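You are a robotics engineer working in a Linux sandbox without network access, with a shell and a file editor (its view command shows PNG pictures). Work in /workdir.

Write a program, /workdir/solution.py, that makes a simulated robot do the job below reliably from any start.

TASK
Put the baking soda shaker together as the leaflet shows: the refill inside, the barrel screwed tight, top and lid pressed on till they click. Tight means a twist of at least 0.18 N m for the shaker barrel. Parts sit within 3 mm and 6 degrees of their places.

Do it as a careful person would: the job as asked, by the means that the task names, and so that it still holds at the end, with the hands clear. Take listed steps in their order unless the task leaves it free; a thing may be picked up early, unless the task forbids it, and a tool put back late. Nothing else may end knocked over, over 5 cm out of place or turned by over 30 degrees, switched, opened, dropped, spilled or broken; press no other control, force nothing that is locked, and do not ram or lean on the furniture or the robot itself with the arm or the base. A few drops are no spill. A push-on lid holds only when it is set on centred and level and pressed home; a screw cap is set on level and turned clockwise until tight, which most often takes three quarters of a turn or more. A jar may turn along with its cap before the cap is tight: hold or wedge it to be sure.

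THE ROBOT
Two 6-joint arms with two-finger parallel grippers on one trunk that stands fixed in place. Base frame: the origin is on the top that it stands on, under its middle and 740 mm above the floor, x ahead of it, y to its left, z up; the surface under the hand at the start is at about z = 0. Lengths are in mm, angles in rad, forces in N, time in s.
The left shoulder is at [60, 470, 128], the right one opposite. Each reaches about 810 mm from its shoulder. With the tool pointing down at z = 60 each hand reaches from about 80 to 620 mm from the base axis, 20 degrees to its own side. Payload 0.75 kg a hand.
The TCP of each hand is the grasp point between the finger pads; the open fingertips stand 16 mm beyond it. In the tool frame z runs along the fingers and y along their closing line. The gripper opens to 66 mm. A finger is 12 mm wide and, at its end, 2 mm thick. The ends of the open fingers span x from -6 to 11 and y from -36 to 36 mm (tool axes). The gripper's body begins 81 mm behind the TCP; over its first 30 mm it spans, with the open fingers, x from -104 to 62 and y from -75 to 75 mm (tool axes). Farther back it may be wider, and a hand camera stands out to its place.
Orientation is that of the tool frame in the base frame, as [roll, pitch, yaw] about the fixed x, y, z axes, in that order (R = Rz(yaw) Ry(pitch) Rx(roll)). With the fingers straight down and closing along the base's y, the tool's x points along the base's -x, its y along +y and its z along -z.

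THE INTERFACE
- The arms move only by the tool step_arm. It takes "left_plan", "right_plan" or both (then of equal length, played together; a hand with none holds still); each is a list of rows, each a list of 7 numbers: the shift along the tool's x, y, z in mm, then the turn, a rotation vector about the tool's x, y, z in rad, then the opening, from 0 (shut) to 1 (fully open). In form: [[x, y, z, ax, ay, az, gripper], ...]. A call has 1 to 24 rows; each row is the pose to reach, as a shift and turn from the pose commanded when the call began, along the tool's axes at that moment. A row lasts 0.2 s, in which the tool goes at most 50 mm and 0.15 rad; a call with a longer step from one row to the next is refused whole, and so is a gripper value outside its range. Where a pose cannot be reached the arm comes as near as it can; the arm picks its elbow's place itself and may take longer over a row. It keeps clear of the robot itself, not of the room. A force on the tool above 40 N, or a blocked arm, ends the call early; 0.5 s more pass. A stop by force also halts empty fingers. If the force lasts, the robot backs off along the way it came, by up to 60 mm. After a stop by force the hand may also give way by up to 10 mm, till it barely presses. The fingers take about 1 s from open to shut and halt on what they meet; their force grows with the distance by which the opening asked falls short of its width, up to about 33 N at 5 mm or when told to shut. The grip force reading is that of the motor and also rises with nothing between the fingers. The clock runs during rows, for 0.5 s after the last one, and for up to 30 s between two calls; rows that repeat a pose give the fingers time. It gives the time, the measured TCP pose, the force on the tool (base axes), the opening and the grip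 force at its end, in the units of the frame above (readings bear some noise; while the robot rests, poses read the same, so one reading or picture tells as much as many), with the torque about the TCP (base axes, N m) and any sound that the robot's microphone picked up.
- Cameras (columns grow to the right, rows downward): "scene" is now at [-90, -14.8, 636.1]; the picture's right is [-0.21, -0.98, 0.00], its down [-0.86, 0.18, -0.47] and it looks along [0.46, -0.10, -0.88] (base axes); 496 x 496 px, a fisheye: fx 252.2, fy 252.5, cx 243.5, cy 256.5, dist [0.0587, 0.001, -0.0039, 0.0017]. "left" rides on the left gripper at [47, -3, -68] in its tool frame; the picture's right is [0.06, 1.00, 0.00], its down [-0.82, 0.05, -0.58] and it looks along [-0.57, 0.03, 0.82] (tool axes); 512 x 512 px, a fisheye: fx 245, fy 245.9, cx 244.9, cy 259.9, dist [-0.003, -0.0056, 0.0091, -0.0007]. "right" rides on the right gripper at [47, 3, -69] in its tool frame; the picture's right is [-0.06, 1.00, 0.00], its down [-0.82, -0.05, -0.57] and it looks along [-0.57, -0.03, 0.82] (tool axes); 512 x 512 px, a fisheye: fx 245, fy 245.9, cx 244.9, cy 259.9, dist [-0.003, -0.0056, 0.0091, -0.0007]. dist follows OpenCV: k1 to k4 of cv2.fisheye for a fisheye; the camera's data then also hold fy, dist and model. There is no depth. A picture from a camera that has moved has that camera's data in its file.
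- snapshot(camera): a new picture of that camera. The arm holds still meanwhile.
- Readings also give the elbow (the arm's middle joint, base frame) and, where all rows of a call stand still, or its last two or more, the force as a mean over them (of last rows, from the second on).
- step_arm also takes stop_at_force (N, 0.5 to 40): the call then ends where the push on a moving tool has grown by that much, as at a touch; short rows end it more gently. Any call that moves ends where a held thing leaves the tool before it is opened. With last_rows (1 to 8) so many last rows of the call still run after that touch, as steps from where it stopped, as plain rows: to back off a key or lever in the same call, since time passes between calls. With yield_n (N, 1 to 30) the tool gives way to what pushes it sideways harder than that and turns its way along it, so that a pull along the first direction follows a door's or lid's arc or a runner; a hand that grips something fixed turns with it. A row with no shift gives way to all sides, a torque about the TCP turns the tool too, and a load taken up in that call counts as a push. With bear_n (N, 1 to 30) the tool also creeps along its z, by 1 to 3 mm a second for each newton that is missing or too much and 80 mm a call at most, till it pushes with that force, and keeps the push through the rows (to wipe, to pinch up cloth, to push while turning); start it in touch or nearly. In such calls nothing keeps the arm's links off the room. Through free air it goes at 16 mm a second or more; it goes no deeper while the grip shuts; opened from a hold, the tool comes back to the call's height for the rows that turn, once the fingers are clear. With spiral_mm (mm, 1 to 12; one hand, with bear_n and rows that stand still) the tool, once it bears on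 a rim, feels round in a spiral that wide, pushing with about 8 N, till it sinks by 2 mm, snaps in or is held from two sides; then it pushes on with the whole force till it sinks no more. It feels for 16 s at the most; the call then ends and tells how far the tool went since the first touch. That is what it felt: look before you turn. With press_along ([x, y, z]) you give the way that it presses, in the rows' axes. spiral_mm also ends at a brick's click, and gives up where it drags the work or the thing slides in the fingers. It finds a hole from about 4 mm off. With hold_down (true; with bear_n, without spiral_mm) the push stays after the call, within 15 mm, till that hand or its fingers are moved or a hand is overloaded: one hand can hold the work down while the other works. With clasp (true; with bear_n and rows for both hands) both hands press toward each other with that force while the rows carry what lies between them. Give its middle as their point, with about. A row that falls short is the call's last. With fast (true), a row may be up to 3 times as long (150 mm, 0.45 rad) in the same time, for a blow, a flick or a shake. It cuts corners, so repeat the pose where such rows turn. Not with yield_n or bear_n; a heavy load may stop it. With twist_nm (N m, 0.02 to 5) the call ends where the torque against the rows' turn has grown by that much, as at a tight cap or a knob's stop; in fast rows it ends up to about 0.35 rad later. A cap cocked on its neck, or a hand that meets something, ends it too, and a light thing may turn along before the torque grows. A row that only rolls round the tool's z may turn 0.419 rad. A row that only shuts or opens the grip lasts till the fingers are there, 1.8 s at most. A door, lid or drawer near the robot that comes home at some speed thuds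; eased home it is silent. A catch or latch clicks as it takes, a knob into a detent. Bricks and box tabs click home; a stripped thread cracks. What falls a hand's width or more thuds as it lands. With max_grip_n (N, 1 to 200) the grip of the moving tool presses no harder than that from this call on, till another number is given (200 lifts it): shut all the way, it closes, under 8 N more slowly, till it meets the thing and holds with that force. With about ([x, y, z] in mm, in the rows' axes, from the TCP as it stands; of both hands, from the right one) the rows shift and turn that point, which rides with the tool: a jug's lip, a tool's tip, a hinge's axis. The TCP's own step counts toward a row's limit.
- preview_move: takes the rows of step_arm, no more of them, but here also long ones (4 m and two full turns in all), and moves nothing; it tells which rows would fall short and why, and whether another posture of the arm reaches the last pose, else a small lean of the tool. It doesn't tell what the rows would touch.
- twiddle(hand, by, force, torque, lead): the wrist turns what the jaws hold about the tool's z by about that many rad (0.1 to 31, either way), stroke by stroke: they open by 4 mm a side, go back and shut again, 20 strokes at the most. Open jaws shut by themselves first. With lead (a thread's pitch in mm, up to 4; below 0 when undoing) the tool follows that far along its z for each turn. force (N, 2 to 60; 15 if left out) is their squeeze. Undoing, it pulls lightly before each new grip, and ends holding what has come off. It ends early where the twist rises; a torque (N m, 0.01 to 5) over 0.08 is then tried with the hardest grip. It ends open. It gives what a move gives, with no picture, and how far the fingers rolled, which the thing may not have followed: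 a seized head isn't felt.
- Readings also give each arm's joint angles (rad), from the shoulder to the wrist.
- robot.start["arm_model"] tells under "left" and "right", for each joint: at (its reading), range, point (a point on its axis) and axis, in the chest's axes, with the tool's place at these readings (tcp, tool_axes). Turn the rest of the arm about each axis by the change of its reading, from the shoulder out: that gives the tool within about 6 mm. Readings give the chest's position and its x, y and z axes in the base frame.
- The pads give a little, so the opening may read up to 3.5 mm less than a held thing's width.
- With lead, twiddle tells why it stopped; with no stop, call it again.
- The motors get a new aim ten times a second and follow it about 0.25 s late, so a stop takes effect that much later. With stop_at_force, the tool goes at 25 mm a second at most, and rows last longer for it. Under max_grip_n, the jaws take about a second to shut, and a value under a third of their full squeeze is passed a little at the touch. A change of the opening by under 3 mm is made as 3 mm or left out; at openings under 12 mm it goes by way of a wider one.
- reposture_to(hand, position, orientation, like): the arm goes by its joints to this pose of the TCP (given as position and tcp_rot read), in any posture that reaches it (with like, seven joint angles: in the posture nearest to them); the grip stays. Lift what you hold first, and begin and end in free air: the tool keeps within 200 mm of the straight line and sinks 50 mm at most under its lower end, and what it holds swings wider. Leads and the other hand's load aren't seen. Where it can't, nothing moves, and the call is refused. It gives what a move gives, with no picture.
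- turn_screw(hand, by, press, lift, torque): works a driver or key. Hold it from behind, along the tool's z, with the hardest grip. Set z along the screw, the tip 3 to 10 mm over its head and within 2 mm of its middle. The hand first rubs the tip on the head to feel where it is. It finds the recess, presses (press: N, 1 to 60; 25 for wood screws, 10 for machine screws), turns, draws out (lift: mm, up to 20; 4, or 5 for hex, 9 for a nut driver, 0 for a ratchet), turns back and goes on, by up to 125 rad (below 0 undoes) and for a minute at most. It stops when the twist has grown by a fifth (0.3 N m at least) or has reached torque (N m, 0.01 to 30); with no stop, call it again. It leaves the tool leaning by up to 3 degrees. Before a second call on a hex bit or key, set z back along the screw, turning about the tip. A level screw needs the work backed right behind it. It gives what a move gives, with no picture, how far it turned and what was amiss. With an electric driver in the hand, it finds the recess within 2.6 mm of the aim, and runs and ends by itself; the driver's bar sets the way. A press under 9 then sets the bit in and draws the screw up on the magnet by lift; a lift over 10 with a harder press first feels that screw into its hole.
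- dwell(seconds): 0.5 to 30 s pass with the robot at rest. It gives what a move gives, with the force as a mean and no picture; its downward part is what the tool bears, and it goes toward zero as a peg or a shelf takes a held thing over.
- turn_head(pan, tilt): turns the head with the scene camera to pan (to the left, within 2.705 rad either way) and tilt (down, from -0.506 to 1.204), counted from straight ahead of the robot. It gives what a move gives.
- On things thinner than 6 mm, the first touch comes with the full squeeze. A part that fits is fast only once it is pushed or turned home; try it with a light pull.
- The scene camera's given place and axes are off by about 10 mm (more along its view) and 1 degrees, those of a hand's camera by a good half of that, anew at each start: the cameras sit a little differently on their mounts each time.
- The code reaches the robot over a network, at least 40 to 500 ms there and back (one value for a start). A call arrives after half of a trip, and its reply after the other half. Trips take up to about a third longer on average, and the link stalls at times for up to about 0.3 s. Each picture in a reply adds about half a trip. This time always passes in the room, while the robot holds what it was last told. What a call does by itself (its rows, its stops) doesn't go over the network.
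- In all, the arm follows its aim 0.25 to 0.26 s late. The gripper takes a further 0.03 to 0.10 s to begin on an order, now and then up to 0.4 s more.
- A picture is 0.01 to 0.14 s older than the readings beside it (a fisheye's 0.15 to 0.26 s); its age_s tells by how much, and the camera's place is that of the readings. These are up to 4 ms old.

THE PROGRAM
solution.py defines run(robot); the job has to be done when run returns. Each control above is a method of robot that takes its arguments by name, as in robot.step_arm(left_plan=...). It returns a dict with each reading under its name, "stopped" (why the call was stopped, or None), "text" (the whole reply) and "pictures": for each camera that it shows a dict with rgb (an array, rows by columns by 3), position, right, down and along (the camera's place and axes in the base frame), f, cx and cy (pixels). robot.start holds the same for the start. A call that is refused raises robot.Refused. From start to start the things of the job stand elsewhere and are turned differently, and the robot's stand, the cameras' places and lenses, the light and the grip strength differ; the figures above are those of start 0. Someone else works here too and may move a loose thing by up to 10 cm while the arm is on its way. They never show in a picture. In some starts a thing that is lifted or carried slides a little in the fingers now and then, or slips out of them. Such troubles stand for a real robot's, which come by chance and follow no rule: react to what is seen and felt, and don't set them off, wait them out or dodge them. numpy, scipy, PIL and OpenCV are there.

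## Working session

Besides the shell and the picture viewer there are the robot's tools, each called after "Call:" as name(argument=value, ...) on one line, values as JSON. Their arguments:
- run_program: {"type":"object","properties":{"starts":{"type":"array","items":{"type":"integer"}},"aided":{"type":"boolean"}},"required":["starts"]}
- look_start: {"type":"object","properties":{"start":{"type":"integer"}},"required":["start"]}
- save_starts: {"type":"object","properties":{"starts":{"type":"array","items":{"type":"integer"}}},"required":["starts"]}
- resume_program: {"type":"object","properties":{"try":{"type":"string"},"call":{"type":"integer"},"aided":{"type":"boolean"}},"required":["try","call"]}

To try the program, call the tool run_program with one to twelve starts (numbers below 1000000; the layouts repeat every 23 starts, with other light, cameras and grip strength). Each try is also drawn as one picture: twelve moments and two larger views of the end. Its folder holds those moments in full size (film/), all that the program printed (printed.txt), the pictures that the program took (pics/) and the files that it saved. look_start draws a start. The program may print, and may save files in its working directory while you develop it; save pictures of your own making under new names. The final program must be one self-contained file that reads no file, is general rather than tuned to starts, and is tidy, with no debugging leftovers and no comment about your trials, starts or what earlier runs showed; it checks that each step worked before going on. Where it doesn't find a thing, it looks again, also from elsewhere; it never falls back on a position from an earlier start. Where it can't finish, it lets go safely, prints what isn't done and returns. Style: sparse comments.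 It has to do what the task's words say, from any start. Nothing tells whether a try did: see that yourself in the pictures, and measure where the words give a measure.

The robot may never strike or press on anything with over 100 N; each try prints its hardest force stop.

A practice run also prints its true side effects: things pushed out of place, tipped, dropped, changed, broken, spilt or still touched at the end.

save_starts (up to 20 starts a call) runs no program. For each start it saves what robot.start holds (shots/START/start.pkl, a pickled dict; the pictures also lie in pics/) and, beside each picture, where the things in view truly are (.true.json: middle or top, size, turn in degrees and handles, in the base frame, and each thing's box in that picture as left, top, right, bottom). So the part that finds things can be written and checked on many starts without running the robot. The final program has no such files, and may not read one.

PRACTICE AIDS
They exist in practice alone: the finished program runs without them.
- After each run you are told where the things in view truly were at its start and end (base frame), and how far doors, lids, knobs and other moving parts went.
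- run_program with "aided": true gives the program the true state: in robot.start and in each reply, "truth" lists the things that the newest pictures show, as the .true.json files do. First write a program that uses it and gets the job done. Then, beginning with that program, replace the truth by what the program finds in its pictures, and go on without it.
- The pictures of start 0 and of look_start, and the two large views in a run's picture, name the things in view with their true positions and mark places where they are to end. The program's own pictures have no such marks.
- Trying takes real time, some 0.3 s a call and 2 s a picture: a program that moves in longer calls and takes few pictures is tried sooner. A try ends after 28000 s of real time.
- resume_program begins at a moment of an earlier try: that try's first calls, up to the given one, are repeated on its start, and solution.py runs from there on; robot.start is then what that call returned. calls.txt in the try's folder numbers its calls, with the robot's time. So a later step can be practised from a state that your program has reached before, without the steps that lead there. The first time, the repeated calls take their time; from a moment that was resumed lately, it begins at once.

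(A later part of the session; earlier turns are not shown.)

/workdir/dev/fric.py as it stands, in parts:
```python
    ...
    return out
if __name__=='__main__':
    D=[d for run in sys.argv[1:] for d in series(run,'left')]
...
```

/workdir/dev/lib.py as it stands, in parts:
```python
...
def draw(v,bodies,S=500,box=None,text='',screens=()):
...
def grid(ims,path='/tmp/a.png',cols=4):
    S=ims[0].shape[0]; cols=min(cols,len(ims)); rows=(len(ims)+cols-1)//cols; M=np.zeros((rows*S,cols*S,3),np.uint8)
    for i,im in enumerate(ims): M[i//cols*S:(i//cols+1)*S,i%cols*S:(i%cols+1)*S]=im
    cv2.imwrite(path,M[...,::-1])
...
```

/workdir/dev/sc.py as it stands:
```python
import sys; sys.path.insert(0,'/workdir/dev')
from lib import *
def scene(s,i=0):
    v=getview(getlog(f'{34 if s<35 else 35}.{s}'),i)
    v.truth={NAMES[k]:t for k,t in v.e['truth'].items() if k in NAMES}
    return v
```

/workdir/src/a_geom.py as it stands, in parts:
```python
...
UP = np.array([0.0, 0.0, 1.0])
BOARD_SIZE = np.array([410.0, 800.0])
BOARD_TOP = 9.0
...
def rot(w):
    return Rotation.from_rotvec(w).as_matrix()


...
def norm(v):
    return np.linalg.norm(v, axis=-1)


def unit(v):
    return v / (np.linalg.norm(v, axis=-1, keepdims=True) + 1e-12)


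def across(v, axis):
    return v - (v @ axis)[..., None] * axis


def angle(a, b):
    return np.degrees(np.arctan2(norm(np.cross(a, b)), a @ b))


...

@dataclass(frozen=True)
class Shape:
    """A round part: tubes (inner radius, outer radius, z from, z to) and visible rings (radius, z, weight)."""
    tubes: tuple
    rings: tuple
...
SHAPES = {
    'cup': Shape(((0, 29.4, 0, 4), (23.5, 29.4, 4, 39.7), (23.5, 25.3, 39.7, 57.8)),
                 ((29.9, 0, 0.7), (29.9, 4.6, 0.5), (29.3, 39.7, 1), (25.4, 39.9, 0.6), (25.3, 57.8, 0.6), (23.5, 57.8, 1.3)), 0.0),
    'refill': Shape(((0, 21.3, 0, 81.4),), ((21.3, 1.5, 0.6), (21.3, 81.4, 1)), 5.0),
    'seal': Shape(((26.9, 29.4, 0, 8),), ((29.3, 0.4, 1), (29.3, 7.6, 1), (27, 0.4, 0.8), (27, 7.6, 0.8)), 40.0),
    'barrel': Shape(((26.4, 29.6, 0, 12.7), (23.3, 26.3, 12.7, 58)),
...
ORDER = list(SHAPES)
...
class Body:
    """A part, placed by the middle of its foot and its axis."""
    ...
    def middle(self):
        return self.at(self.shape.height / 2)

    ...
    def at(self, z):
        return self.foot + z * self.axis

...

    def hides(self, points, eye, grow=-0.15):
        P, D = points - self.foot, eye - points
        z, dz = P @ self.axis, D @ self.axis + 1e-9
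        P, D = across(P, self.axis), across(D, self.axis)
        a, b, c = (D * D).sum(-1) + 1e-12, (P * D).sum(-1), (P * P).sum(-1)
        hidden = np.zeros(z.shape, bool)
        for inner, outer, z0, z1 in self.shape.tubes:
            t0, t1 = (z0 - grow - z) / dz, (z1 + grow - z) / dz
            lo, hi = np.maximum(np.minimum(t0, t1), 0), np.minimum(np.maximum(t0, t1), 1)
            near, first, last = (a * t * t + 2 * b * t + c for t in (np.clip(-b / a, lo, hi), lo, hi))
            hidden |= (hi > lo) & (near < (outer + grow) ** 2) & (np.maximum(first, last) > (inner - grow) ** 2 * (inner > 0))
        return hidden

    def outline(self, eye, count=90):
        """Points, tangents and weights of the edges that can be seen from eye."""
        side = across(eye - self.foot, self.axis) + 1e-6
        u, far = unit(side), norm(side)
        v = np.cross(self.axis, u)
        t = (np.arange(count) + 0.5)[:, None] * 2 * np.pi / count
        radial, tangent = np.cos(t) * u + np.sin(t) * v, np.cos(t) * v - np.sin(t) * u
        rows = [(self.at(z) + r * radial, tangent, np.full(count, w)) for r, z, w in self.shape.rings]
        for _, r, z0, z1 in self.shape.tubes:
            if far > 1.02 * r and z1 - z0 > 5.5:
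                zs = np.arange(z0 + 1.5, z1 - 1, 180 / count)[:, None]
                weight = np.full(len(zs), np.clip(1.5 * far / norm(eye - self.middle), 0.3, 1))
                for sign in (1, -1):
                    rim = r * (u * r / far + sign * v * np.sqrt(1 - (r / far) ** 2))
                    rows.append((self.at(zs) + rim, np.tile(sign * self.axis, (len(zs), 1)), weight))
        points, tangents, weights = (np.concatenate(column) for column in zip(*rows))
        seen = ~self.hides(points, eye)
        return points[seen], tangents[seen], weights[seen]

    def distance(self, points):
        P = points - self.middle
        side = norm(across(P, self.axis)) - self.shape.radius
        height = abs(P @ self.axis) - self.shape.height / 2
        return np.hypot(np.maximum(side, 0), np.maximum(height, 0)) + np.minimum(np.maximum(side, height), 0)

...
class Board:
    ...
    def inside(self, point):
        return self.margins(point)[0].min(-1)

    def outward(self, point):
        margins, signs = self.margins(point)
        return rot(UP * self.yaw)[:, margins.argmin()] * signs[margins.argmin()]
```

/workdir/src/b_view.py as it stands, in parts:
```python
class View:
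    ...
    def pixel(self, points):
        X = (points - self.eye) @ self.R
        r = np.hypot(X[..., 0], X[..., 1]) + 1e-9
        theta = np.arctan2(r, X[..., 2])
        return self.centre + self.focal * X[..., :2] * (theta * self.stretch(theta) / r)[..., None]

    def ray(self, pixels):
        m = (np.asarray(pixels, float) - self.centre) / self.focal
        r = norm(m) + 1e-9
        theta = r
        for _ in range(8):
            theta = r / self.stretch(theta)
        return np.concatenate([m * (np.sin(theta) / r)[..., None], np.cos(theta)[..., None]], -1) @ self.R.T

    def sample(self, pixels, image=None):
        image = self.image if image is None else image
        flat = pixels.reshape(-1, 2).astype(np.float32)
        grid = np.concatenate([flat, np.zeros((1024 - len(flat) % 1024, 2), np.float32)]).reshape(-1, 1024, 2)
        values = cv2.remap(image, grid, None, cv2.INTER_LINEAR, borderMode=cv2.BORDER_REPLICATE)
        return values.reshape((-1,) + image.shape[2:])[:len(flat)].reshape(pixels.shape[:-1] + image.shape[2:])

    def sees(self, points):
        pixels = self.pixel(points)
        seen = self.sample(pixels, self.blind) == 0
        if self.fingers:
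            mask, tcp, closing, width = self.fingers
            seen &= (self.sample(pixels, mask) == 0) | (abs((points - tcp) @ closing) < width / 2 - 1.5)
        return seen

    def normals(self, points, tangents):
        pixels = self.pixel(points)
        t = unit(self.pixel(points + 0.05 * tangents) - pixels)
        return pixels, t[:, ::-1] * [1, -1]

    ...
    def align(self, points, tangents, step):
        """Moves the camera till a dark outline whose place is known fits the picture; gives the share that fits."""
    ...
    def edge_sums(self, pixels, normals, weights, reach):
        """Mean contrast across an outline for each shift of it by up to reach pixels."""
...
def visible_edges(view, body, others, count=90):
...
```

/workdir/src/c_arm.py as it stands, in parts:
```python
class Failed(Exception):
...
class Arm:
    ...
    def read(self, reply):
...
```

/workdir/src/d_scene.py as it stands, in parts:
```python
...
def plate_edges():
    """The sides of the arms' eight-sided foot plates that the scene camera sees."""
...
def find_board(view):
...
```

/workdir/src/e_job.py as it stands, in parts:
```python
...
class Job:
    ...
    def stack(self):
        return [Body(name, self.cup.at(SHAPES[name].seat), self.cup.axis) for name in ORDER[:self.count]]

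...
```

```bash
cd /workdir && cat > /tmp/s4.py <<'E'
import sys; sys.path.insert(0,'/workdir/dev')
from sc import *
print(scene(24).truth['board']); print(scene(28).truth['refill'])
E=[]
for s in range(23,46):
  for i in (0,1):
    v=scene(s,i); sh=v.align(*plate_edges(),3)
    b,size=find_board(v); t=v.truth.get('board')
    if t: E.append([sh,b.middle[0]-size[0]/2-t['centre'][0], b.middle[1]-t['centre'][1], size[1]])
E=np.array(E); print(E[0::2].mean(0),E[0::2].std(0),E[1::2].mean(0),E[1::2].std(0), E[:,0].min())
for s in range(23,46):
    v=scene(s); t=v.truth.get('board')
    if not t: continue
    b=Board(np.array(t['centre'][:2],float),np.radians(t['yaw']+90))
    print(s,[(n,round(float(b.inside(np.array(x['centre'],float)))),x['centre'][2]-round(SHAPES[n].height/2),x['tilt']) for n,x in v.truth.items() if n in SHAPES and -60<b.inside(np.array(x['centre'],float))<14])
E
python3 /tmp/s4.py
```

```text
{'name': 'shaker board', 'centre': [370.0, -70.0, 5.0], 'size': [800.0, 410.0, 9.0], 'yaw': -90.0, 'tilt': 0, 'foot_top_z': [0.0, 9.0]}
{'name': 'baking soda refill', 'centre': [102.0, 130.0, 21.0], 'size': [43.0, 43.0, 82.0], 'yaw': -93.0, 'tilt': 90, 'foot_top_z': [-4.0, 46.0]}
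[   1.  -208.    -0.2  799.7] [0.  1.5 0.7 4.2] [   0.9 -207.9   -0.7  800.1] [0.  1.3 0.7 3.3] 0.9125
24 [('barrel', -18, 6.0, 13), ('lid', -58, 0.0, 0)]
25 [('cup', -19, 6.0, 12), ('sieve', -5, 7.0, 23)]
26 [('band', -6, 8.0, 17)]
27 [('refill', 7, 9.0, 0), ('lid', 5, 9.0, 0)]
28 [('sieve', -20, 4.0, 13), ('top', -9, 7.0, 15)]
29 [('sieve', 4, 9.0, 0), ('barrel', -10, 7.0, 17)]
30 [('cup', -17, 6.0, 13), ('sieve', -10, 6.0, 18)]
31 [('sieve', -46, 0.0, 0), ('barrel', -26, 5.0, 10), ('lid', -4, 8.0, 20)]
33 [('refill', 5, 9.0, 0), ('band', 12, 9.0, 0), ('top', -8, 7.0, 15)]
34 [('cup', -45, 0.0, 0), ('lid', -47, 0.0, 0)]
35 [('band', -11, 7.0, 14), ('lid', 4, 9.0, 0)]
36 [('cup', -28, 5.0, 10), ('band', -53, 0.0, 0), ('sieve', -9, 6.0, 20), ('barrel', -15, 6.0, 14)]
37 [('cup', -25, 5.0, 11), ('band', 7, 9.0, 0), ('barrel', -15, 6.0, 14)]
38 [('refill', 11, 9.0, 0), ('band', -20, 5.0, 11), ('barrel', -35, 0.0, 0)]
39 [('barrel', -13, 7.0, 15), ('lid', 12, 9.0, 0)]
40 [('barrel', 5, 9.0, 0), ('lid', -14, 6.0, 14)]
41 [('refill', 13, 9.0, 0), ('barrel', -13, 7.0, 15)]
42 [('lid', -43, 0.0, 0)]
43 [('cup', 7, 9.0, 0), ('lid', -7, 7.0, 18)]
44 [('cup', -12, 7.0, 16), ('top', 13, 9.0, 0)]
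45 [('top', -20, 5.0, 11), ('lid', -18, 5.0, 13)]
```

```bash
cd /workdir && python3 - <<'E'
p='src/a_geom.py'; s=open(p).read()
s+='''
    def support(self, point):
        return BOARD_TOP * (self.inside(point) > 0)

    def stand(self, name, point):
        """The part as it rests with its foot there: on the board, on the table, or tilted over the board's edge."""
        radius, beyond = SHAPES[name].tubes[0][1], -self.inside(point)
        if not 0 < beyond < radius:
            return Body(name, np.r_[point[:2], self.support(point)], UP)
        slope = BOARD_TOP / (radius + beyond)
        return Body(name, np.r_[point[:2], radius * slope], unit(UP + slope * self.outward(point)))
'''
open(p,'w').write(s)
E
cat > src/d_scene.py <<'E'


SHOULDERS = np.array([[60.0, 470.0], [60.0, -470.0]])
PLATE = 102.5
# Log colour to brightness, red over green, green over blue.
FEATURES = np.array([[1 / 3, 1, 0], [1 / 3, -1, 1], [1 / 3, 0, -1]], np.float32)


def plate_edges():
    """The sides of the arms' eight-sided foot plates that the scene camera sees."""
    points, tangents = [], []
    for x, y in SHOULDERS:
        for turn, z in ((0, 10), (45, 5), (90, 0), (135, 0)):
            out, along, _ = rot(UP * np.radians(turn) * -np.sign(y)).T
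            points.append([x, y, z] + PLATE * out + np.linspace(-32, 32, 10)[:, None] * along)
            tangents.append(np.tile(-along, (10, 1)))
    return np.concatenate(points), np.concatenate(tangents)


def find_board(view):
    x, y = np.meshgrid(np.arange(40.0, 650, 2), np.arange(-640.0, 640, 2))
    colours = np.log(view.sample(view.pixel(np.stack([x, y, 0 * x + BOARD_TOP], -1))) + 4)
    warmth = colours[..., 0] - colours[..., 2]
    table, wood = (np.median(warmth[(abs(x - middle) < 45) & (abs(y) < 300)]) for middle in (85, 430))
    mask = cv2.morphologyEx((abs(warmth - wood) < (wood - table) / 2).astype(np.uint8), cv2.MORPH_OPEN, np.ones((9, 9), np.uint8))
    _, labels, stats, _ = cv2.connectedComponentsWithStats(mask)
    mask = labels == 1 + stats[1:, cv2.CC_STAT_AREA].argmax()
    middle, size, turn = cv2.minAreaRect(np.float32(np.column_stack([x[mask], y[mask]])))
    if abs(np.sort(size) - BOARD_SIZE).max() > 35:
        raise Failed('the board is not in sight')
    return Board(np.array(middle) + [(BOARD_SIZE[0] + 6 - min(size)) / 2, 0], np.radians((turn + 45) % 90 - 45))


class Survey:
    def __init__(self, view, board):
        self.view, self.board = view, board
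        self.rays = view.ray(np.indices(view.blind.shape)[::-1].transpose(1, 2, 0))
        self.ground = view.eye + self.rays * ((BOARD_TOP / 2 - view.eye[2]) / np.minimum(self.rays[..., 2], -0.01))[..., None]
        x, y = self.ground[..., 0], abs(self.ground[..., 1])
        inside = board.inside(self.ground)
        robot = (np.hypot(x - 60, y - 470) < 115) | (x < 145) & (y > 440) | (x < 60) & (y > 385) | (np.hypot(x, y) < 56) | (x < 0) & (y < 60 - x / 2)
        self.open = (x > -70) & (x < 610) & (y < 620) & ~robot & (view.blind == 0)
        colours = np.log(view.image + 4) @ FEATURES
        table, wood = (np.median(colours[self.open & (side * inside > 8)], 0) for side in (-1, 1))
        plain = np.where(inside[..., None] > 0, wood, table)
        uneven = np.uint8(np.clip(128 + 200 * (colours - plain) * self.open[..., None], 0, 255))
        light = (cv2.medianBlur(uneven, 55) - np.float32(128)) / 200
        self.colours = colours - light - table
        self.plain = plain - table
        self.inside = inside

    def silhouette(self, body):
        x, y = np.round(self.view.pixel(body.middle)).astype(int)
        window = np.s_[y - 25:y + 26, x - 25:x + 26]
        return window, body.hides(self.view.eye + 2000 * self.rays[window], self.view.eye)
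E
cat >> dev/sc.py <<'E'
def truebody(v,n,board):
    t=v.truth[n]; c=np.array(t['centre'],float)
    if t['tilt']>60: axis=np.array([-1.0,0,0])
    else: axis=UP if t['tilt']<3 else rot(np.cross(UP,board.outward(c))*np.radians(t['tilt']))@UP
    return Body(n,c-axis*SHAPES[n].height/2,axis)
E
cat > /tmp/s5.py <<'E'
import sys; sys.path.insert(0,'/workdir/dev')
from sc import *
np.set_printoptions(precision=2)
D={}; ims=[]
for s in range(23,46):
    v=scene(s); v.align(*plate_edges(),3); b=find_board(v); S=Survey(v,b)
    free=S.open&(abs(S.inside)>6)
    for n in ORDER:
        body=truebody(v,n,b); w,m=S.silhouette(body)
        free[w]&=~cv2.dilate(m.astype(np.uint8),np.ones((5,5),np.uint8)).astype(bool)
        if n=='cup':
            r=S.rays[w]; t=((body.top-v.eye)@body.axis)/(r@body.axis); mouth=norm(v.eye+r*t[...,None]-body.top)<22.5
            D.setdefault('mouth',[]).append(S.colours[w][mouth]); m=m&~mouth
        D.setdefault(n,[]).append(S.colours[w][m])
    D.setdefault('wood',[]).append((S.colours-S.plain)[free&(S.inside>0)]); D.setdefault('table',[]).append((S.colours-S.plain)[free&(S.inside<0)&(S.ground[...,0]<350)])
    D.setdefault('woodc',[]).append(S.plain[S.inside>0][:1])
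    if s in (24,26,31,38,40,45):
        c=(S.colours-S.plain); im=np.uint8(np.clip(128+250*c[...,:1]+300*np.stack([c[...,1],0*c[...,1],-c[...,2]],-1),0,255))*S.open[...,None]
        ims.append(np.pad(im[120:350,60:460],((0,170),(0,0),(0,0))))
for n,d in D.items():
    A=np.concatenate(d); print(n,*[np.percentile(A[:,k],[2,16,50,84,98]) for k in range(3)])
cv2.imwrite('/tmp/a.png',np.vstack([np.hstack([i[:230] for i in ims[k:k+3]]) for k in (0,3)])[...,::-1])
E
python3 /tmp/s5.py
```

```text
mouth [-2.35 -2.06 -1.69 -1.06 -0.46] [-0.04 -0.    0.03  0.06  0.11] [-0.08 -0.04 -0.    0.04  0.1 ]
cup [-0.78 -0.53 -0.39 -0.2   0.06] [-0.01  0.01  0.06  0.11  0.14] [-0.01 -0.    0.06  0.16  0.2 ]
refill [-0.45 -0.1   0.17  0.3   0.36] [-0.08 -0.01  0.02  0.04  0.07] [-0.02 -0.    0.03  0.07  0.13]
seal [-0.78 -0.64 -0.52 -0.4  -0.26] [0.21 0.3  0.37 0.46 0.55] [0.02 0.17 0.2  0.23 0.26]
barrel [-0.65 -0.26 -0.02  0.12  0.21] [-0.    0.01  0.03  0.05  0.08] [-0.01  0.    0.02  0.05  0.1 ]
band [-1.59 -1.24 -0.94 -0.62 -0.36] [-0.03  0.    0.06  0.1   0.13] [-0.04 -0.01  0.06  0.13  0.18]
sieve [-0.38 -0.26 -0.15  0.1   0.33] [0.   0.01 0.02 0.05 0.09] [-0.02 -0.    0.01  0.04  0.11]
top [-0.91 -0.7  -0.54 -0.43 -0.26] [-0.92 -0.82 -0.7  -0.31 -0.05] [0.02 0.04 0.06 0.12 0.18]
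lid [-0.52 -0.31 -0.19 -0.11 -0.05] [0.11 0.15 0.18 0.21 0.23] [0.37 0.6  0.88 1.1  1.26]
wood [-0.1  -0.03  0.01  0.04  0.08] [-0.01 -0.    0.    0.01  0.02] [-0.02 -0.01  0.    0.02  0.03]
table [-0.38 -0.06  0.    0.03  0.09] [-0.01 -0.    0.    0.01  0.01] [-0.01 -0.    0.    0.01  0.01]
woodc [-0.14 -0.12 -0.1  -0.07 -0.05] [0.1  0.11 0.11 0.12 0.12] [0.16 0.17 0.17 0.18 0.18]
```

View /tmp/a.png

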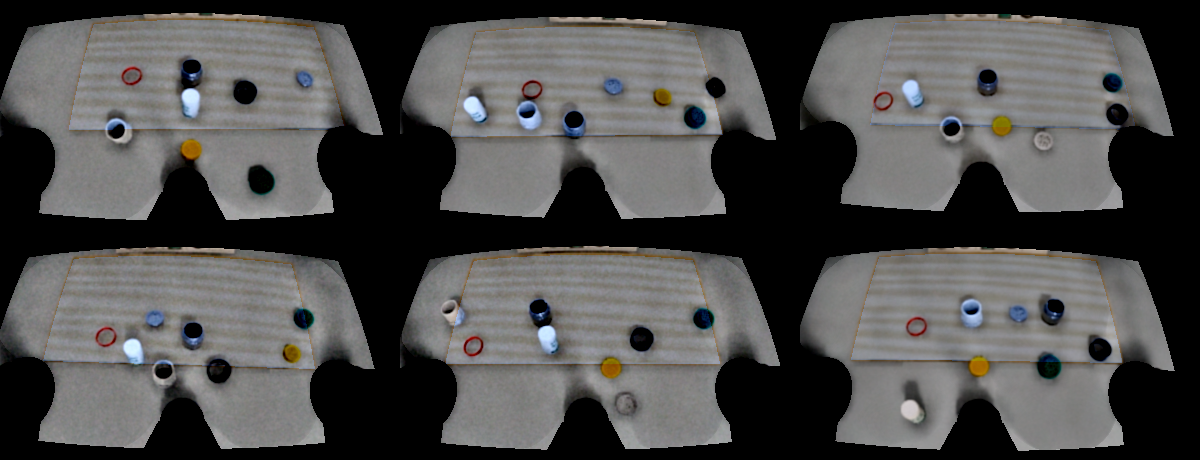

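```bash
cd /workdir && python3 - <<'E'
p='src/a_geom.py'; s=open(p).read()
a=s.index("    def hides(self"); b=s.index("    def outline(self")
s=s[:a]+'''    def cast(self, starts, rays, grow=0.0):
        """The multiple of each ray at which it meets the part, or infinity."""
        P = starts - self.foot
        z, dz = P @ self.axis, rays @ self.axis + 1e-9
        P, D = across(P, self.axis), across(rays, self.axis)
        square = (D * D).sum(-1) + 1e-12
        nearest = -(P * D).sum(-1) / square
        miss = (P * P).sum(-1) - square * nearest ** 2
        first = np.inf
        for inner, outer, z0, z1 in self.shape.tubes:
            t0, t1 = (z0 - grow - z) / dz, (z1 + grow - z) / dz
            wall, bore = (np.sqrt(np.maximum(r * r - miss, 0) / square) for r in (outer + grow, inner and inner - grow))
            t = np.maximum(np.maximum(np.minimum(t0, t1), 0), nearest - wall)
            t = np.where(abs(t - nearest) < bore, nearest + bore, t)
            first = np.minimum(first, np.where(t < np.minimum(np.maximum(t0, t1), nearest + wall), t, np.inf))
        return first

    def hides(self, points, eye, grow=-0.15):
        return self.cast(points, eye - points, grow) < 1

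'''+s[b:]
s=s.replace('''

@dataclass(frozen=True)
class Board:''','''

def stack_on(cup, count):
    return [Body(name, cup.at(SHAPES[name].seat), cup.axis) for name in ORDER[:count]]


@dataclass(frozen=True)
class Board:''')
s+='''
    def lay(self, name, point, yaw):
        shape, axis = SHAPES[name], rot(UP * yaw)[:, 0]
        return Body(name, np.r_[point[:2], self.support(point) + shape.radius] - axis * shape.height / 2, axis)
'''
open(p,'w').write(s)
p='src/d_scene.py'; s=open(p).read()
s=s[:s.index("class Survey")]+'''def density(features, mean, deviation):
    return np.exp(-0.5 * (((features - np.float32(mean)) / np.float32(deviation)) ** 2).sum(-1)) / np.prod(deviation)


class Survey:
    """Tells from a picture of the whole table where the parts lie."""

    def __init__(self, view, board):
        self.view, self.board = view, board
        self.rays = view.ray(np.indices(view.blind.shape)[::-1].transpose(1, 2, 0))
        ground = view.eye + self.rays * ((BOARD_TOP / 2 - view.eye[2]) / np.minimum(self.rays[..., 2], -0.01))[..., None]
        x, y, inside = ground[..., 0], abs(ground[..., 1]), board.inside(ground)
        arms = (np.hypot(x - 60, y - 470) < 115) | (x < 145) & (y > 440) | (x < 60) & (y > 385)
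        mast = (np.hypot(x, y) < 56) | (x < 0) & (y < 60 - x / 2)
        free = (x > -70) & (x < 620) & (y < 640) & ~arms & ~mast & (view.blind == 0)
        colours = np.log(view.image + 4) @ FEATURES
        table, wood = (np.median(colours[free & (side * inside > 8)], 0) for side in (-1, 1))
        plain = table + (wood - table) * cv2.GaussianBlur(np.float32(inside > 0), (0, 0), 1)[..., None]
        uneven = np.uint8(np.clip(128 + 200 * (colours - plain) * free[..., None], 0, 255))
        colours -= (cv2.medianBlur(uneven, 55) - np.float32(128)) / 200
        grain = cv2.GaussianBlur(abs(cv2.Laplacian(colours[..., 0], cv2.CV_32F)), (0, 0), 1.5)
        grain = np.minimum(np.log(grain / np.median(grain[free]) + 0.3), 1.5)[..., None]
        bare, covered = (np.concatenate([colours - base, grain], -1) for base in (plain, table))
        background = sum(share * density(bare, *look) for share, look in BARE) + 1
        self.odds = {name: free * np.float32(np.clip(np.log((density(covered, *look) + 1) / background), -3, 4)) for name, look in LOOKS.items()}
        self.bare, self.covered, self.free = bare, covered, free  #dbg

    def spots(self, count=16):
        """The pixels round which the picture is least like the bare table."""
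        disc = cv2.getStructuringElement(cv2.MORPH_ELLIPSE, (25, 25))
        surprise = cv2.filter2D(np.maximum(np.max(list(self.odds.values()), 0), 0), -1, np.float32(disc))
        for _ in range(count):
            spot = cv2.minMaxLoc(surprise)[3]
            cv2.circle(surprise, spot, 17, 0, -1)
            yield np.array(spot)

    def score(self, bodies, reach):
        """The evidence for the bodies at the best shift within reach, and the pixel of their middle there."""
        middle = self.view.pixel(np.mean([body.middle for body in bodies], 0))
        x, y = np.round(middle).astype(int)
        half = 21 + 3 * len(bodies)
        if not all(half + reach <= value < len(self.rays) - half - reach for value in (x, y)):
            return -np.inf, middle
        rays = self.rays[y - half:y + half + 1, x - half:x + half + 1]
        depths = np.array([body.cast(self.view.eye, rays, 0.4) for body in bodies])
        total = 0
        for body, depth in zip(bodies, depths):
            shown = np.isfinite(depth) & (depth == depths.min(0))
            masks = {body.name: shown}
            if body.name == 'cup':
                hollow = norm(across(self.view.eye + rays * np.minimum(depth, 1e4)[..., None] - body.foot, body.axis)) < 23.6
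                masks = {'cup': shown & ~hollow, 'hollow': shown & hollow}
            for name, mask in masks.items():
                odds = self.odds[name][y - half - reach:y + half + reach + 1, x - half - reach:x + half + reach + 1]
                total = total + cv2.matchTemplate(odds, np.float32(mask), cv2.TM_CCORR)
        _, best, _, shift = cv2.minMaxLoc(total)
        return best, middle + shift - reach

    def fit(self, place, spot):
        """Slides the bodies that place(point) sets down till they explain the picture round a pixel best."""
        point = np.array([300.0, 0, 0])
        for reach in (9, 3):
            for _ in range(2):
                middle, ray = np.mean([body.middle for body in place(point)], 0), self.view.ray(spot)
                point = point + self.view.eye + ray * (middle[2] - self.view.eye[2]) / ray[2] - middle
            bodies = place(point)
            score, spot = self.score(bodies, reach)
        return score, bodies

    def places(self, name, count):
        yield 0, lambda point: stack_on(self.board.stand(name, point), count) if name == 'cup' else [self.board.stand(name, point)]
        if SHAPES[name].height > 25 and (name != 'cup' or count == 1):
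            for yaw in np.arange(0, 2 * np.pi if name == 'cup' else np.pi, np.pi / 8):
                yield 0.15, lambda point, yaw=yaw: [self.board.lay(name, point, yaw)]

    def find(self, count):
        """The cup, with what is on it, and the parts still to come, each with the evidence for it."""
        names, spots = ['cup', *ORDER[count:]], list(self.spots())
        options = []
        for name in names:
            for spot in spots:
                for doubt, place in self.places(name, count):
                    score, bodies = self.fit(place, spot)
                    options.append((score * (1 - doubt), bodies[0]))
        options.sort(key=lambda option: -option[0])
        groups = []
        for score, body in options:
            near = [group for group in groups if norm((next(iter(group.values()))[1].middle - body.middle)[:2]) < 42]
            if score > 0 and near:
                near[0].setdefault(body.name, (score, body))
            elif score > 0:
                groups.append({body.name: (score, body)})
        table = np.array([[group.get(name, (0,))[0] for group in groups] for name in names])
        self.table, self.groups = table, groups  #dbg
        return {names[i]: groups[j][names[i]] for i, j in zip(*linear_sum_assignment(-table)) if table[i, j] > 0}
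'''
s=s.replace('''

def plate_edges''','''# Mean and spread of these and of the grain: for the parts against the table, and for the bare top in light and shade.
LOOKS = {'hollow': ((-1.6, 0.03, 0.0, 1.5), (0.5, 0.05, 0.06, 0.5)), 'cup': ((-0.38, 0.05, 0.06, 1.4), (0.25, 0.05, 0.08, 0.5)),
         'refill': ((0.17, 0.01, 0.03, 1.1), (0.2, 0.04, 0.04, 0.6)), 'seal': ((-0.52, 0.42, 0.2, 1.4), (0.16, 0.12, 0.06, 0.5)),
         'barrel': ((-0.02, 0.025, 0.02, 1.3), (0.2, 0.03, 0.04, 0.5)), 'band': ((-0.95, 0.05, 0.06, 1.5), (0.33, 0.05, 0.07, 0.5)),
         'sieve': ((-0.08, 0.025, 0.015, 1.4), (0.22, 0.03, 0.04, 0.5)), 'top': ((-0.55, -0.62, 0.07, 1.2), (0.18, 0.25, 0.06, 0.6)),
         'lid': ((-0.2, 0.18, 0.88, 0.9), (0.13, 0.04, 0.25, 0.6))}
BARE = ((0.85, ((0, 0, 0, 0.25), (0.05, 0.015, 0.018, 0.3))), (0.15, ((-0.3, 0.01, 0.01, 0.4), (0.3, 0.025, 0.03, 0.35))))


def plate_edges''',1)
open(p,'w').write(s)
E
cat > dev/sc1.py <<'E'
import sys,time; sys.path.insert(0,'/workdir/dev')
from sc import *
from multiprocessing import Pool
cv2.setNumThreads(1)
def one(a):
    s,i=a; t0=time.time()
    v=scene(s,i); v.align(*plate_edges(),3); b=find_board(v); S=Survey(v,b); found=S.find(1)
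    out=f'{s}.{i} '
    for k,n in enumerate(ORDER):
        if n not in found: out+=f' {n}:MISSING'; continue
        sc,body=found[n]; t=truebody(v,n,b); e=norm(body.middle-t.middle); a=min(angle(body.axis,t.axis),angle(-body.axis,t.axis))
        j=[j for j,g in enumerate(S.groups) if g.get(n) is found[n]][0]
        used=[j for j,g in enumerate(S.groups) if any(g.get(m) is found[m] for m in found)]
        rival=np.delete(S.table[:,j],k).max(); stray=np.delete(S.table[k],used).max(initial=0)
        out+=f' {n[:3]} {sc:4.0f}/{rival:4.0f}/{stray:3.0f} e{e:.0f}'+(f' A{a:.0f}' if a>6 else '')+('!!!' if e>8 else '')
    return out+f' {time.time()-t0:.0f}s'
if __name__=='__main__':
    with Pool(4) as p:
        for o in p.map(one,[(s,int(sys.argv[1])) for s in range(23,46)]): print(o)
E
nproc; OMP_NUM_THREADS=1 python3 dev/sc1.py 0
```

```text
2
23.0  cup 2152/1222/656 e1 ref 1704/1547/615 e2 sea  397/ 533/  0 e2 bar 1775/1599/533 e4 ban  808/1001/344 e197 A79!!! sie 1186/1721/425 e221!!! top 1492/ 364/  2 e1 lid 1137/ 338/  0 e2 5s
24.0  cup 1705/1113/587 e2 ref 1818/1556/633 e2 sea  484/ 177/ 14 e3 bar 1589/1563/510 e3 ban 1266/1359/509 e19 A90!!! sie  885/1108/755 e352!!! top 2010/ 503/ 96 e1 lid 1204/ 355/  0 e1 4s
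25.0  cup 1832/1057/551 e2 ref 1705/1663/547 e4 sea  528/ 219/ 39 e3 bar 1870/1811/452 e5 ban 1156/1259/352 e18 A90!!! sie 1280/1496/379 e1 top 1294/ 372/ 52 e1 lid  922/  12/  2 e5 5s
26.0  cup 2143/1191/1200 e11!!! ref 1646/1556/865 e3 sea  503/   0/130 e1 bar 1886/1925/767 e3 ban 1078/1224/707 e1 sie  958/ 757/933 e2 top 1394/ 328/ 99 e1 lid  864/  54/  1 e3 4s
27.0  cup 1799/1133/756 e2 ref 1731/1834/1074 e1 sea  444/ 366/  0 e3 bar 1699/1432/701 e2 ban 1140/1276/476 e20 A90!!! sie 1053/1255/494 e2 top 1358/ 329/113 e3 lid 1114/ 114/  0 e2 5s
28.0  cup 1711/1021/734 e3 ref 1627/1551/743 e4 sea  472/ 295/  0 e3 bar 1506/1240/629 e4 ban 1095/1303/505 e20 A90!!! sie 1264/1495/466 e6 top 1208/ 337/ 60 e3 lid  996/ 388/  0 e3 5s
29.0  cup 1688/1050/1186 e4 ref 1693/1673/781 e2 sea  527/   0/ 67 e1 bar 1813/1571/896 e2 ban 1257/1580/542 e17 A90!!! sie  943/ 587/758 e624!!! top 1574/ 667/ 71 e3 lid 1140/ 138/  0 e3 4s
30.0  cup 1755/1115/536 e1 ref 1518/1471/593 e4 sea  463/ 300/  0 e3 bar 1790/1694/755 e4 ban  788/1658/348 e2 sie 1247/1402/905 e3 top 1262/ 320/143 e1 lid  772/  52/  0 e4 5s
31.0  cup 1796/1151/649 e3 ref 1632/1560/679 e1 sea  485/ 381/  1 e4 bar 1376/1492/607 e5 A83 ban 1074/1309/357 e24 A90!!! sie 1224/1596/472 e5 top 1062/ 273/173 e4 lid 1086/ 199/  0 e2 5s
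32.0  cup 2128/1207/562 e4 ref 1591/1454/608 e5 sea  491/ 298/  0 e1 bar 1720/1571/512 e4 ban 1128/1248/364 e19 A90!!! sie 1444/1540/416 e5 top 1386/ 285/116 e2 lid 1171/ 123/  0 e3 5s
33.0  cup 1887/1176/1069 e1 ref 1793/1713/865 e1 sea  484/ 267/ 40 e2 bar 1954/1972/541 e3 ban 1245/1529/467 e21 A90!!! sie 1031/ 821/937 e4 top 1712/ 302/ 22 e3 lid  703/  26/  0 e8!!! 5s
34.0  cup 1983/1260/721 e1 ref 1693/1616/596 e2 sea  504/ 251/  0 e2 bar 1885/1908/512 e2 ban 1101/1222/638 e20 A90!!! sie  960/   2/850 e691!!! top 1442/ 343/ 33 e1 lid 1112/ 459/  0 e1 4s
35.0  cup 1896/1076/1191 e4 ref 1762/1815/764 e2 sea  415/ 563/  0 e6 bar 1943/1791/1156 e2 ban  875/1603/410 e9 A77!!! sie  994/ 819/478 e2 top 1356/ 335/204 e1 lid 1113/ 125/  0 e1 4s
36.0  cup 1861/1047/549 e1 ref 1611/1585/598 e6 sea  480/ 221/  0 e2 bar 1574/1330/676 e2 ban  871/1695/322 e24 A90!!! sie 1224/1313/823 e2 top 1405/ 463/106 e1 lid  928/  11/  0 e2 5s
37.0  cup 2025/1114/623 e2 ref 1603/1509/572 e4 sea  452/ 230/ 65 e3 bar 1436/1526/470 e2 ban 1080/1422/415 e22 A90!!! sie 1237/1377/924 e2 top 1454/ 363/ 89 e1 lid  993/  32/  2 e6 5s
38.0  cup 1871/1014/718 e0 ref 1775/1527/804 e6 sea  476/   0/  0 e2 bar 1551/1451/702 e3 ban  851/1439/477 e11 A80!!! sie  922/ 640/537 e3 top 1137/ 201/112 e1 lid  906/  51/  1 e4 5s
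39.0  cup 2071/1185/566 e1 ref 1483/1402/671 e5 sea  503/ 162/  0 e3 bar 1443/1551/566 e2 ban 1064/1217/335 e19 A90!!! sie 1492/1747/864 e7 top 1287/ 322/124 e2 lid 1149/ 170/  0 e1 4s
40.0  cup 1632/1093/684 e3 ref 1735/1439/720 e2 sea  492/ 140/  3 e3 bar 1542/1206/783 e4 ban 1073/1144/471 e2 sie  988/1067/786 e299!!! top 1194/ 230/ 57 e5 lid 1177/  72/  0 e2 4s
41.0  cup 1916/1168/804 e1 ref 1707/1588/832 e2 sea  452/   0/  0 e1 bar 1550/1500/715 e0 ban 1028/1131/508 e19 A90!!! sie  878/ 743/515 e2 top 1198/ 288/127 e2 lid 1131/ 291/  0 e0 5s
42.0  cup 1927/1174/746 e2 ref 1614/1594/862 e4 sea  438/  18/107 e4 bar 1934/1771/740 e2 ban 1142/1298/483 e19 A90!!! sie 1060/ 825/907 e1 top 1383/ 323/120 e2 lid 1079/ 525/  5 e1 4s
43.0  cup 2009/1223/554 e1 ref 1615/1603/607 e1 sea  423/ 150/  0 e1 bar 1782/1652/489 e4 ban 1095/1274/349 e18 A90!!! sie  866/ 741/413 e3 top 1223/ 281/ 67 e2 lid 1124/ 156/  0 e2 4s
44.0  cup 1863/ 890/573 e1 ref 1537/1491/612 e5 sea  276/ 808/  5 e2 bar 1835/1836/520 e3 ban 1096/1275/387 e2 sie  910/ 717/768 e4 top 1650/ 289/144 e2 lid  804/  27/  1 e5 3s
45.0  cup 1725/1055/547 e2 ref 1556/1744/607 e5 sea  500/ 216/ 41 e1 bar 1887/1796/490 e5 ban 1183/1405/346 e19 A90!!! sie  958/ 819/405 e5 top 1719/ 448/ 75 e2 lid 1164/ 307/  0 e4 5s
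```

```bash
cd /workdir && python3 - <<'E'
p='src/d_scene.py'; s=open(p).read()
s=s.replace('''        total = 0
        for body, depth in zip(bodies, depths):
            shown = np.isfinite(depth) & (depth == depths.min(0))
''','''        covered = np.isfinite(depths).any(0)
        wide, near = (cv2.dilate(np.uint8(covered), cv2.getStructuringElement(cv2.MORPH_ELLIPSE, (size, size))) for size in (9, 3))
        total = 0
        for body, depth in zip(bodies, depths):
            shown = covered & (depth == depths.min(0))
''')
s=s.replace('''                total = total + cv2.matchTemplate(odds, np.float32(mask), cv2.TM_CCORR)
''','''                total = total + cv2.matchTemplate(odds, np.float32(mask), cv2.TM_CCORR)
                total = total - cv2.matchTemplate(np.maximum(odds, 0), np.float32(wide - near), cv2.TM_CCORR) * WS * mask.sum() / covered.sum()
        points, tangents, weights = (np.concatenate(column) for column in zip(*(visible_edges(self.view, b, bodies, 36) for b in bodies)))
        if len(points) < 10:
            return -np.inf, middle
        total = total / (4 * covered.sum()) + WE * self.view.edge_sums(*self.view.normals(points, tangents), weights, reach)
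''')
s=s.replace("PLATE = 102.5\n","PLATE = 102.5\nWS, WE = 0.5, 15\n")
s=s.replace("x < 620","x < 600")
open(p,'w').write(s)
p='dev/sc1.py'; s=open(p).read()
s=s.replace("{sc:4.0f}/{rival:4.0f}/{stray:3.0f}","{100*sc:3.0f}/{100*rival:3.0f}/{100*stray:2.0f}").replace("Pool(4)","Pool(2)")
open(p,'w').write(s)
E
OMP_NUM_THREADS=1 python3 dev/sc1.py 0
```

```text
23.0  cup 156/119/ 0 e1 ref 178/153/63 e2 sea 167/ 74/57 e2 bar 172/139/ 7 e1 ban 135/126/ 9 e2 sie 159/ 83/ 0 e2 top 187/ 95/ 0 e2 lid 194/100/80 e1 5s
24.0  cup 151/142/65 e6 ref 178/134/44 e10!!! sea 166/ 73/80 e3 bar 172/149/48 e3 ban 168/120/71 e0 sie 156/ 87/153 e355!!! top 186/ 96/59 e1 lid 193/ 86/74 e1 5s
25.0  cup 158/134/50 e2 ref 175/146/57 e4 sea 171/ 87/77 e3 bar 171/161/49 e4 ban 172/125/71 e2 sie 173/157/153 e1 top 176/ 91/46 e1 lid 199/102/71 e3 5s
26.0  cup 167/126/87 e1 ref 167/140/72 e3 sea 160/ 72/67 e1 bar 180/166/64 e1 ban 163/118/73 e1 sie 153/ 81/149 e2 top 179/ 91/58 e1 lid 188/106/71 e0 5s
27.0  cup 163/136/86 e2 ref 177/169/74 e9!!! sea 179/ 82/72 e3 bar 158/126/79 e2 ban 173/113/77 e1 sie 169/116/98 e4 top 178/101/56 e3 lid 199/ 95/91 e1 5s
28.0  cup 161/140/59 e3 ref 113/118/79 e39 A90!!! sea 178/ 68/ 9 e3 bar 155/135/76 e6 ban 160/115/36 e1 sie 162/133/130 e3 top 171/ 84/19 e3 lid 195/ 97/ 1 e1 5s
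29.0  cup 152/139/79 e6 ref 174/147/60 e2 sea 174/ 73/48 e1 bar 167/146/77 e2 ban 168/129/72 e2 sie 155/ 78/151 e628!!! top 182/ 95/43 e1 lid 199/110/61 e0 5s
30.0  cup 155/125/105 e1 ref 176/148/136 e1 sea 177/ 75/84 e1 bar 171/165/140 e2 ban 152/132/98 e2 sie 175/ 99/168 e211 A18!!! top 177/101/34 e1 lid 188/ 99/49 e2 5s
31.0  cup 173/144/64 e3 ref 182/143/107 e1 sea 180/ 84/ 3 e4 bar 165/154/112 e2 ban 164/114/60 e2 sie 161/ 85/154 e414!!! top 170/ 94/22 e6 lid 201/ 98/13 e2 5s
32.0  cup 161/128/61 e1 ref 175/133/129 e2 sea 179/ 72/18 e1 bar 161/132/105 e2 ban 173/116/44 e1 sie 167/ 96/165 e350!!! top 179/ 99/20 e2 lid 202/ 94/37 e1 5s
33.0  cup 167/145/70 e1 ref 179/157/69 e1 sea 170/ 79/22 e2 bar 179/166/41 e3 ban 154/122/53 e3 sie 154/ 84/60 e4 top 187/110/28 e2 lid 188/102/40 e2 5s
34.0  cup 144/104/21 e2 ref 180/146/52 e1 sea 179/ 77/69 e2 bar 178/166/63 e2 ban 174/115/15 e2 sie 161/ 80/154 e2 top 183/ 99/ 0 e1 lid 202/ 97/80 e1 5s
35.0  cup 167/141/68 e4 ref 113/122/67 e4 sea 172/ 86/ 0 e6 bar 171/157/83 e1 ban 130/122/48 e3 sie 157/ 76/64 e2 top 180/ 94/22 e1 lid 200/ 86/ 0 e1 5s
36.0  cup 168/130/40 e2 ref 174/145/64 e1 sea 182/ 74/52 e2 bar 164/135/49 e1 ban 138/123/21 e1 sie 165/142/145 e2 top 184/ 99/50 e1 lid 202/ 99/63 e2 5s
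37.0  cup 158/115/54 e2 ref 175/142/43 e4 sea 159/ 70/69 e2 bar 166/142/41 e2 ban 157/118/47 e2 sie 160/119/158 e2 top 182/ 94/54 e1 lid 198/104/82 e2 4s
38.0  cup 163/134/86 e0 ref 176/156/66 e1 sea 161/ 72/71 e2 bar 162/135/77 e3 ban 144/121/72 e2 sie 143/ 68/109 e1 top 173/ 90/57 e1 lid 188/107/68 e1 5s
39.0  cup 167/129/47 e1 ref 171/137/44 e11!!! sea 178/ 69/61 e3 bar 167/144/12 e2 ban 171/105/73 e1 sie 162/137/161 e2 top 171/ 95/61 e2 lid 195/ 85/83 e1 5s
40.0  cup 148/143/80 e1 ref 173/157/93 e2 sea 170/ 72/67 e0 bar 152/114/97 e4 ban 169/111/77 e1 sie 120/  0/102 e627!!! top 167/ 87/56 e2 lid 202/ 95/64 e3 4s
41.0  cup 166/137/84 e1 ref 184/157/69 e7 sea 164/ 73/66 e1 bar 161/143/76 e0 ban 171/119/69 e1 sie 152/ 73/101 e2 top 172/ 94/52 e2 lid 205/ 98/68 e0 4s
42.0  cup 167/143/85 e2 ref 170/147/99 e5 sea 169/ 78/64 e4 bar 172/160/59 e2 ban 172/118/99 e1 sie 170/149/157 e521!!! top 182/104/56 e2 lid 196/ 95/75 e1 5s
43.0  cup 156/125/71 e1 ref 118/134/77 e2 sea 166/ 75/73 e1 bar 177/162/89 e1 ban 170/128/63 e1 sie 152/ 80/106 e3 top 170/ 89/31 e2 lid 199/101/10 e2 5s
44.0  cup 160/127/38 e1 ref 174/140/60 e3 sea 147/118/57 e2 bar 170/164/38 e1 ban 165/117/71 e2 sie 156/ 81/150 e2 top 183/ 95/57 e2 lid 184/ 98/76 e1 4s
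45.0  cup 157/139/58 e2 ref 164/147/61 e3 sea 170/ 80/ 7 e1 bar 176/160/41 e5 ban 162/115/47 e1 sie 153/ 83/64 e1 top 186/101/34 e2 lid 200/107/12 e1 5s
```

```bash
cd /workdir && python3 - <<'E'
p='src/d_scene.py'; s=open(p).read()
a=s.index("    def find(self, count)")
s=s[:a]+'''    def find(self, count):
        """The cup, with what is on it, and the parts still to come, as far as they are seen."""
        names, spots = ['cup', *ORDER[count:]], list(self.spots())
        fits = [[max((self.fit(place, spot) for place in self.places(name, count)), key=lambda fit: fit[0]) for spot in spots] for name in names]
        table = np.array([[max(score - 0.95, 0) for score, _ in row] for row in fits])
        self.table, self.fits = table.copy(), fits  #dbg
        while True:
            chosen = [pair for pair in zip(*linear_sum_assignment(-table)) if table[pair] > 0]
            clashes = [((i, j), (k, m)) for i, j in chosen for k, m in chosen if i != k and self.clash(fits[i][j][1], fits[k][m][1])]
            if not clashes:
                self.chosen = chosen  #dbg
                return {names[i]: fits[i][j][1][0] for i, j in chosen}
            options = [np.where(np.arange(table.size).reshape(table.shape) == i * len(spots) + j, 0, table) for i, j in clashes[0]]
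            table = max(options, key=lambda option: option[linear_sum_assignment(-option)].sum())
'''
s=s.replace('''    def places(self, name, count):
        yield 0, lambda''','''    def clash(self, bodies, others):
        sight = bodies[0].middle + np.linspace(0, 140, 15)[:, None] * unit(self.view.eye - bodies[0].middle)
        return any((other.distance(sight) < np.r_[18, np.zeros(14)]).any() for other in others)

    def places(self, name, count):
        yield lambda''').replace("yield 0.15, lambda","yield lambda")
open(p,'w').write(s)
E
cat > dev/sc2.py <<'E'
import sys; sys.path.insert(0,'/workdir/dev')
from sc import *
ims=[]
for a in sys.argv[1:]:
    s,n=a.split(':'); v=scene(int(s)); v.align(*plate_edges(),3); b=find_board(v); S=Survey(v,b); f=S.find(1)
    x,y=np.round(v.pixel(np.array(v.truth[n]['centre'],float))).astype(int); box=(x-30,y-30,60)
    big=lambda m: cv2.resize(np.uint8(np.clip(m[y-30:y+30,x-30:x+30],0,255)),(240,240),interpolation=0)[...,None].repeat(3,2)
    ims+=[draw(v,[],240,box),draw(v,[f[n]] if n in f else [],240,box),big(110+36*S.odds[n]),big(S.bare[...,3]*170),big(128+300*S.bare[...,0])]
grid(ims,cols=5)
E
python3 dev/sc2.py 28:refill 43:refill 40:sieve 24:refill
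```

```text
(no output)
```

View /tmp/a.png

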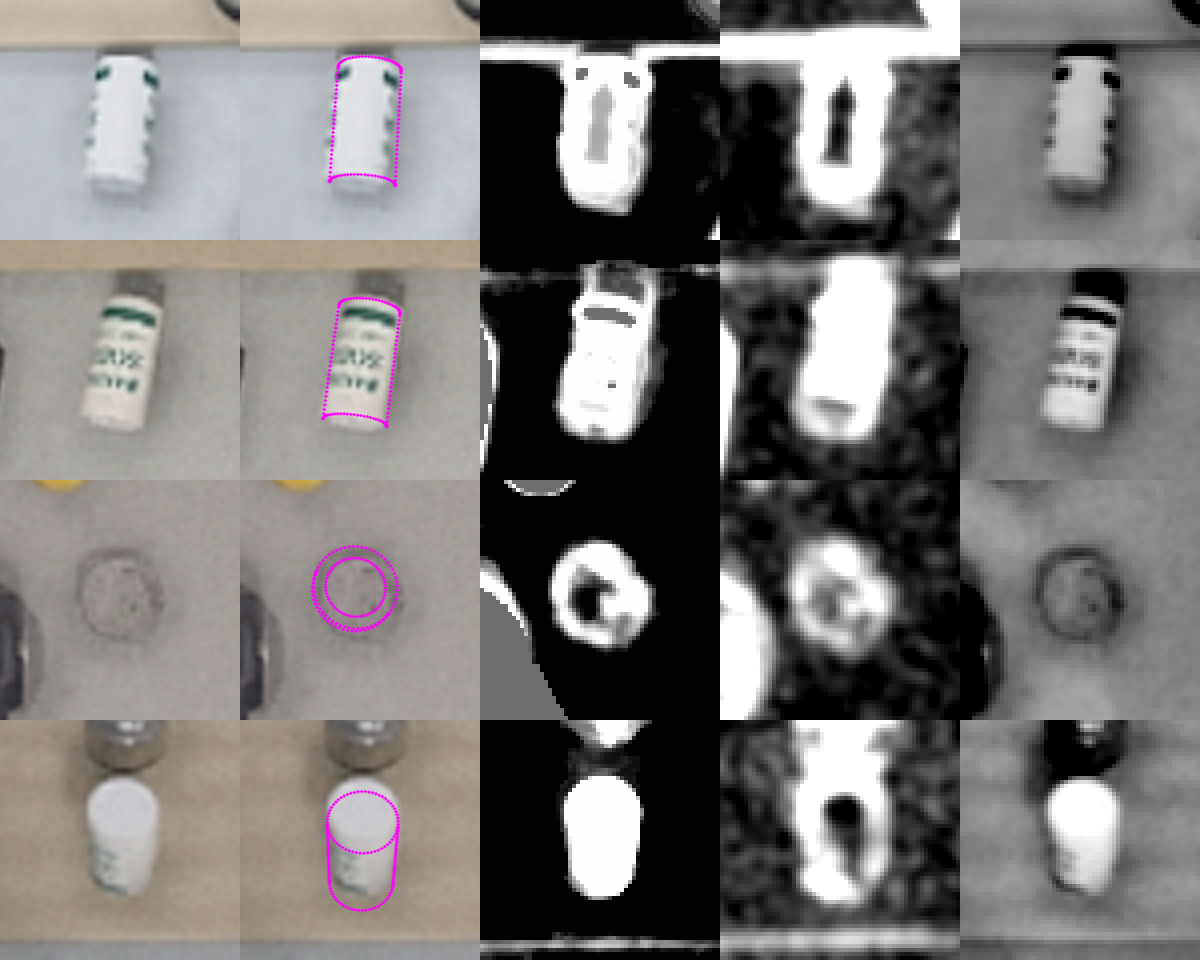

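```bash
cd /workdir && python3 - <<'E'
p='src/d_scene.py'; s=open(p).read()
s=s.replace("(0.3, 0.025, 0.03, 0.35))))","(0.3, 0.025, 0.03, 0.35))),\n        (0.08, ((-0.12, 0, 0, 1.3), (0.2, 0.03, 0.04, 0.4))))")
s=s.replace("-3, 4))","-4, 6))").replace("(4 * covered.sum())","(5 * covered.sum())").replace("score - 0.95","score - 0.5")
open(p,'w').write(s)
E
cat > dev/sc1.py <<'E'
import sys,time; sys.path.insert(0,'/workdir/dev')
from sc import *
from multiprocessing import Pool
cv2.setNumThreads(1)
def one(a):
    s,i=a; t0=time.time()
    v=scene(s,i); v.align(*plate_edges(),3); b=find_board(v); S=Survey(v,b); found=S.find(1)
    rows=[]; T=S.table; best=T[linear_sum_assignment(-T)].sum()
    for k,n in enumerate(ORDER):
        if n not in found: print(s,i,n,'MISSING'); rows.append([np.nan]*5); continue
        body=found[n]; t=truebody(v,n,b); e=norm(body.middle-t.middle); a=min(angle(body.axis,t.axis),angle(-body.axis,t.axis))
        j=dict(S.chosen)[k]
        stray=max([f[0] for f in S.fits[k] if not any(S.clash(f[1],[o]) or S.clash([o],f[1]) for o in found.values())],default=0)
        swap=min(T[k,j]+T[k2,j2]-T[k,j2]-T[k2,j] for k2,j2 in S.chosen if k2!=k)
        if e>6 or a>8: print(s,i,n,'e',round(e),'a',round(a),'score',round(T[k,j]+0.5,2))
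        rows.append([e,T[k,j]+0.5,stray,swap,a])
    return rows
if __name__=='__main__':
    with Pool(2) as p: R=np.array(p.map(one,[(s,i) for s in range(23,46) for i in (0,1)]))
    for k,n in enumerate(ORDER): r=R[:,k]; print(f'{n:7s} err {np.nanmean(r[:,0]):.1f} max {np.nanmax(r[:,0]):.1f} score min {np.nanmin(r[:,1]):.2f} med {np.nanmedian(r[:,1]):.2f} stray max {np.nanmax(r[:,2]):.2f} swap min {np.nanmin(r[:,3]):.2f}')
E
OMP_NUM_THREADS=1 python3 dev/sc1.py
```

```text
26 1 barrel e 12 a 0 score 1.97
28 0 barrel e 27 a 0 score 1.28
28 0 sieve e 10 a 5 score 1.45
32 0 refill e 18 a 0 score 1.3
32 0 sieve e 358 a 0 score 1.75
32 1 refill e 17 a 0 score 1.39
32 1 sieve e 360 a 0 score 1.8
34 1 barrel e 12 a 0 score 1.67
38 0 refill e 12 a 0 score 1.79
39 1 barrel e 9 a 1 score 1.57
40 0 sieve e 544 a 16 score 0.76
44 1 band e 10 a 0 score 1.76
cup     err 1.7 max 4.2 score min 1.13 med 1.50 stray max 0.75 swap min 0.48
refill  err 4.5 max 18.6 score min 0.90 med 1.78 stray max 0.82 swap min 0.26
seal    err 2.1 max 12.0 score min 1.33 med 2.02 stray max 0.70 swap min 1.29
barrel  err 4.1 max 26.7 score min 1.10 med 1.57 stray max 0.98 swap min 0.26
band    err 2.1 max 21.2 score min 1.33 med 1.72 stray max 0.83 swap min 0.79
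sieve   err 52.4 max 627.7 score min 0.76 med 1.59 stray max 1.19 swap min 0.26
top     err 1.6 max 4.3 score min 1.73 med 1.87 stray max 0.68 swap min 1.28
lid     err 1.6 max 5.5 score min 1.93 med 2.10 stray max 0.70 swap min 1.38
```

```bash
cd /workdir && sed -i "s/'score',round(T\[k,j\]+0.5,2))/'score',round(T[k,j]+0.5,2),flush=True)/" dev/sc1.py && python3 dev/sc2.py 28:barrel 32:refill 40:sieve 38:refill
```

```text
(no output)
```

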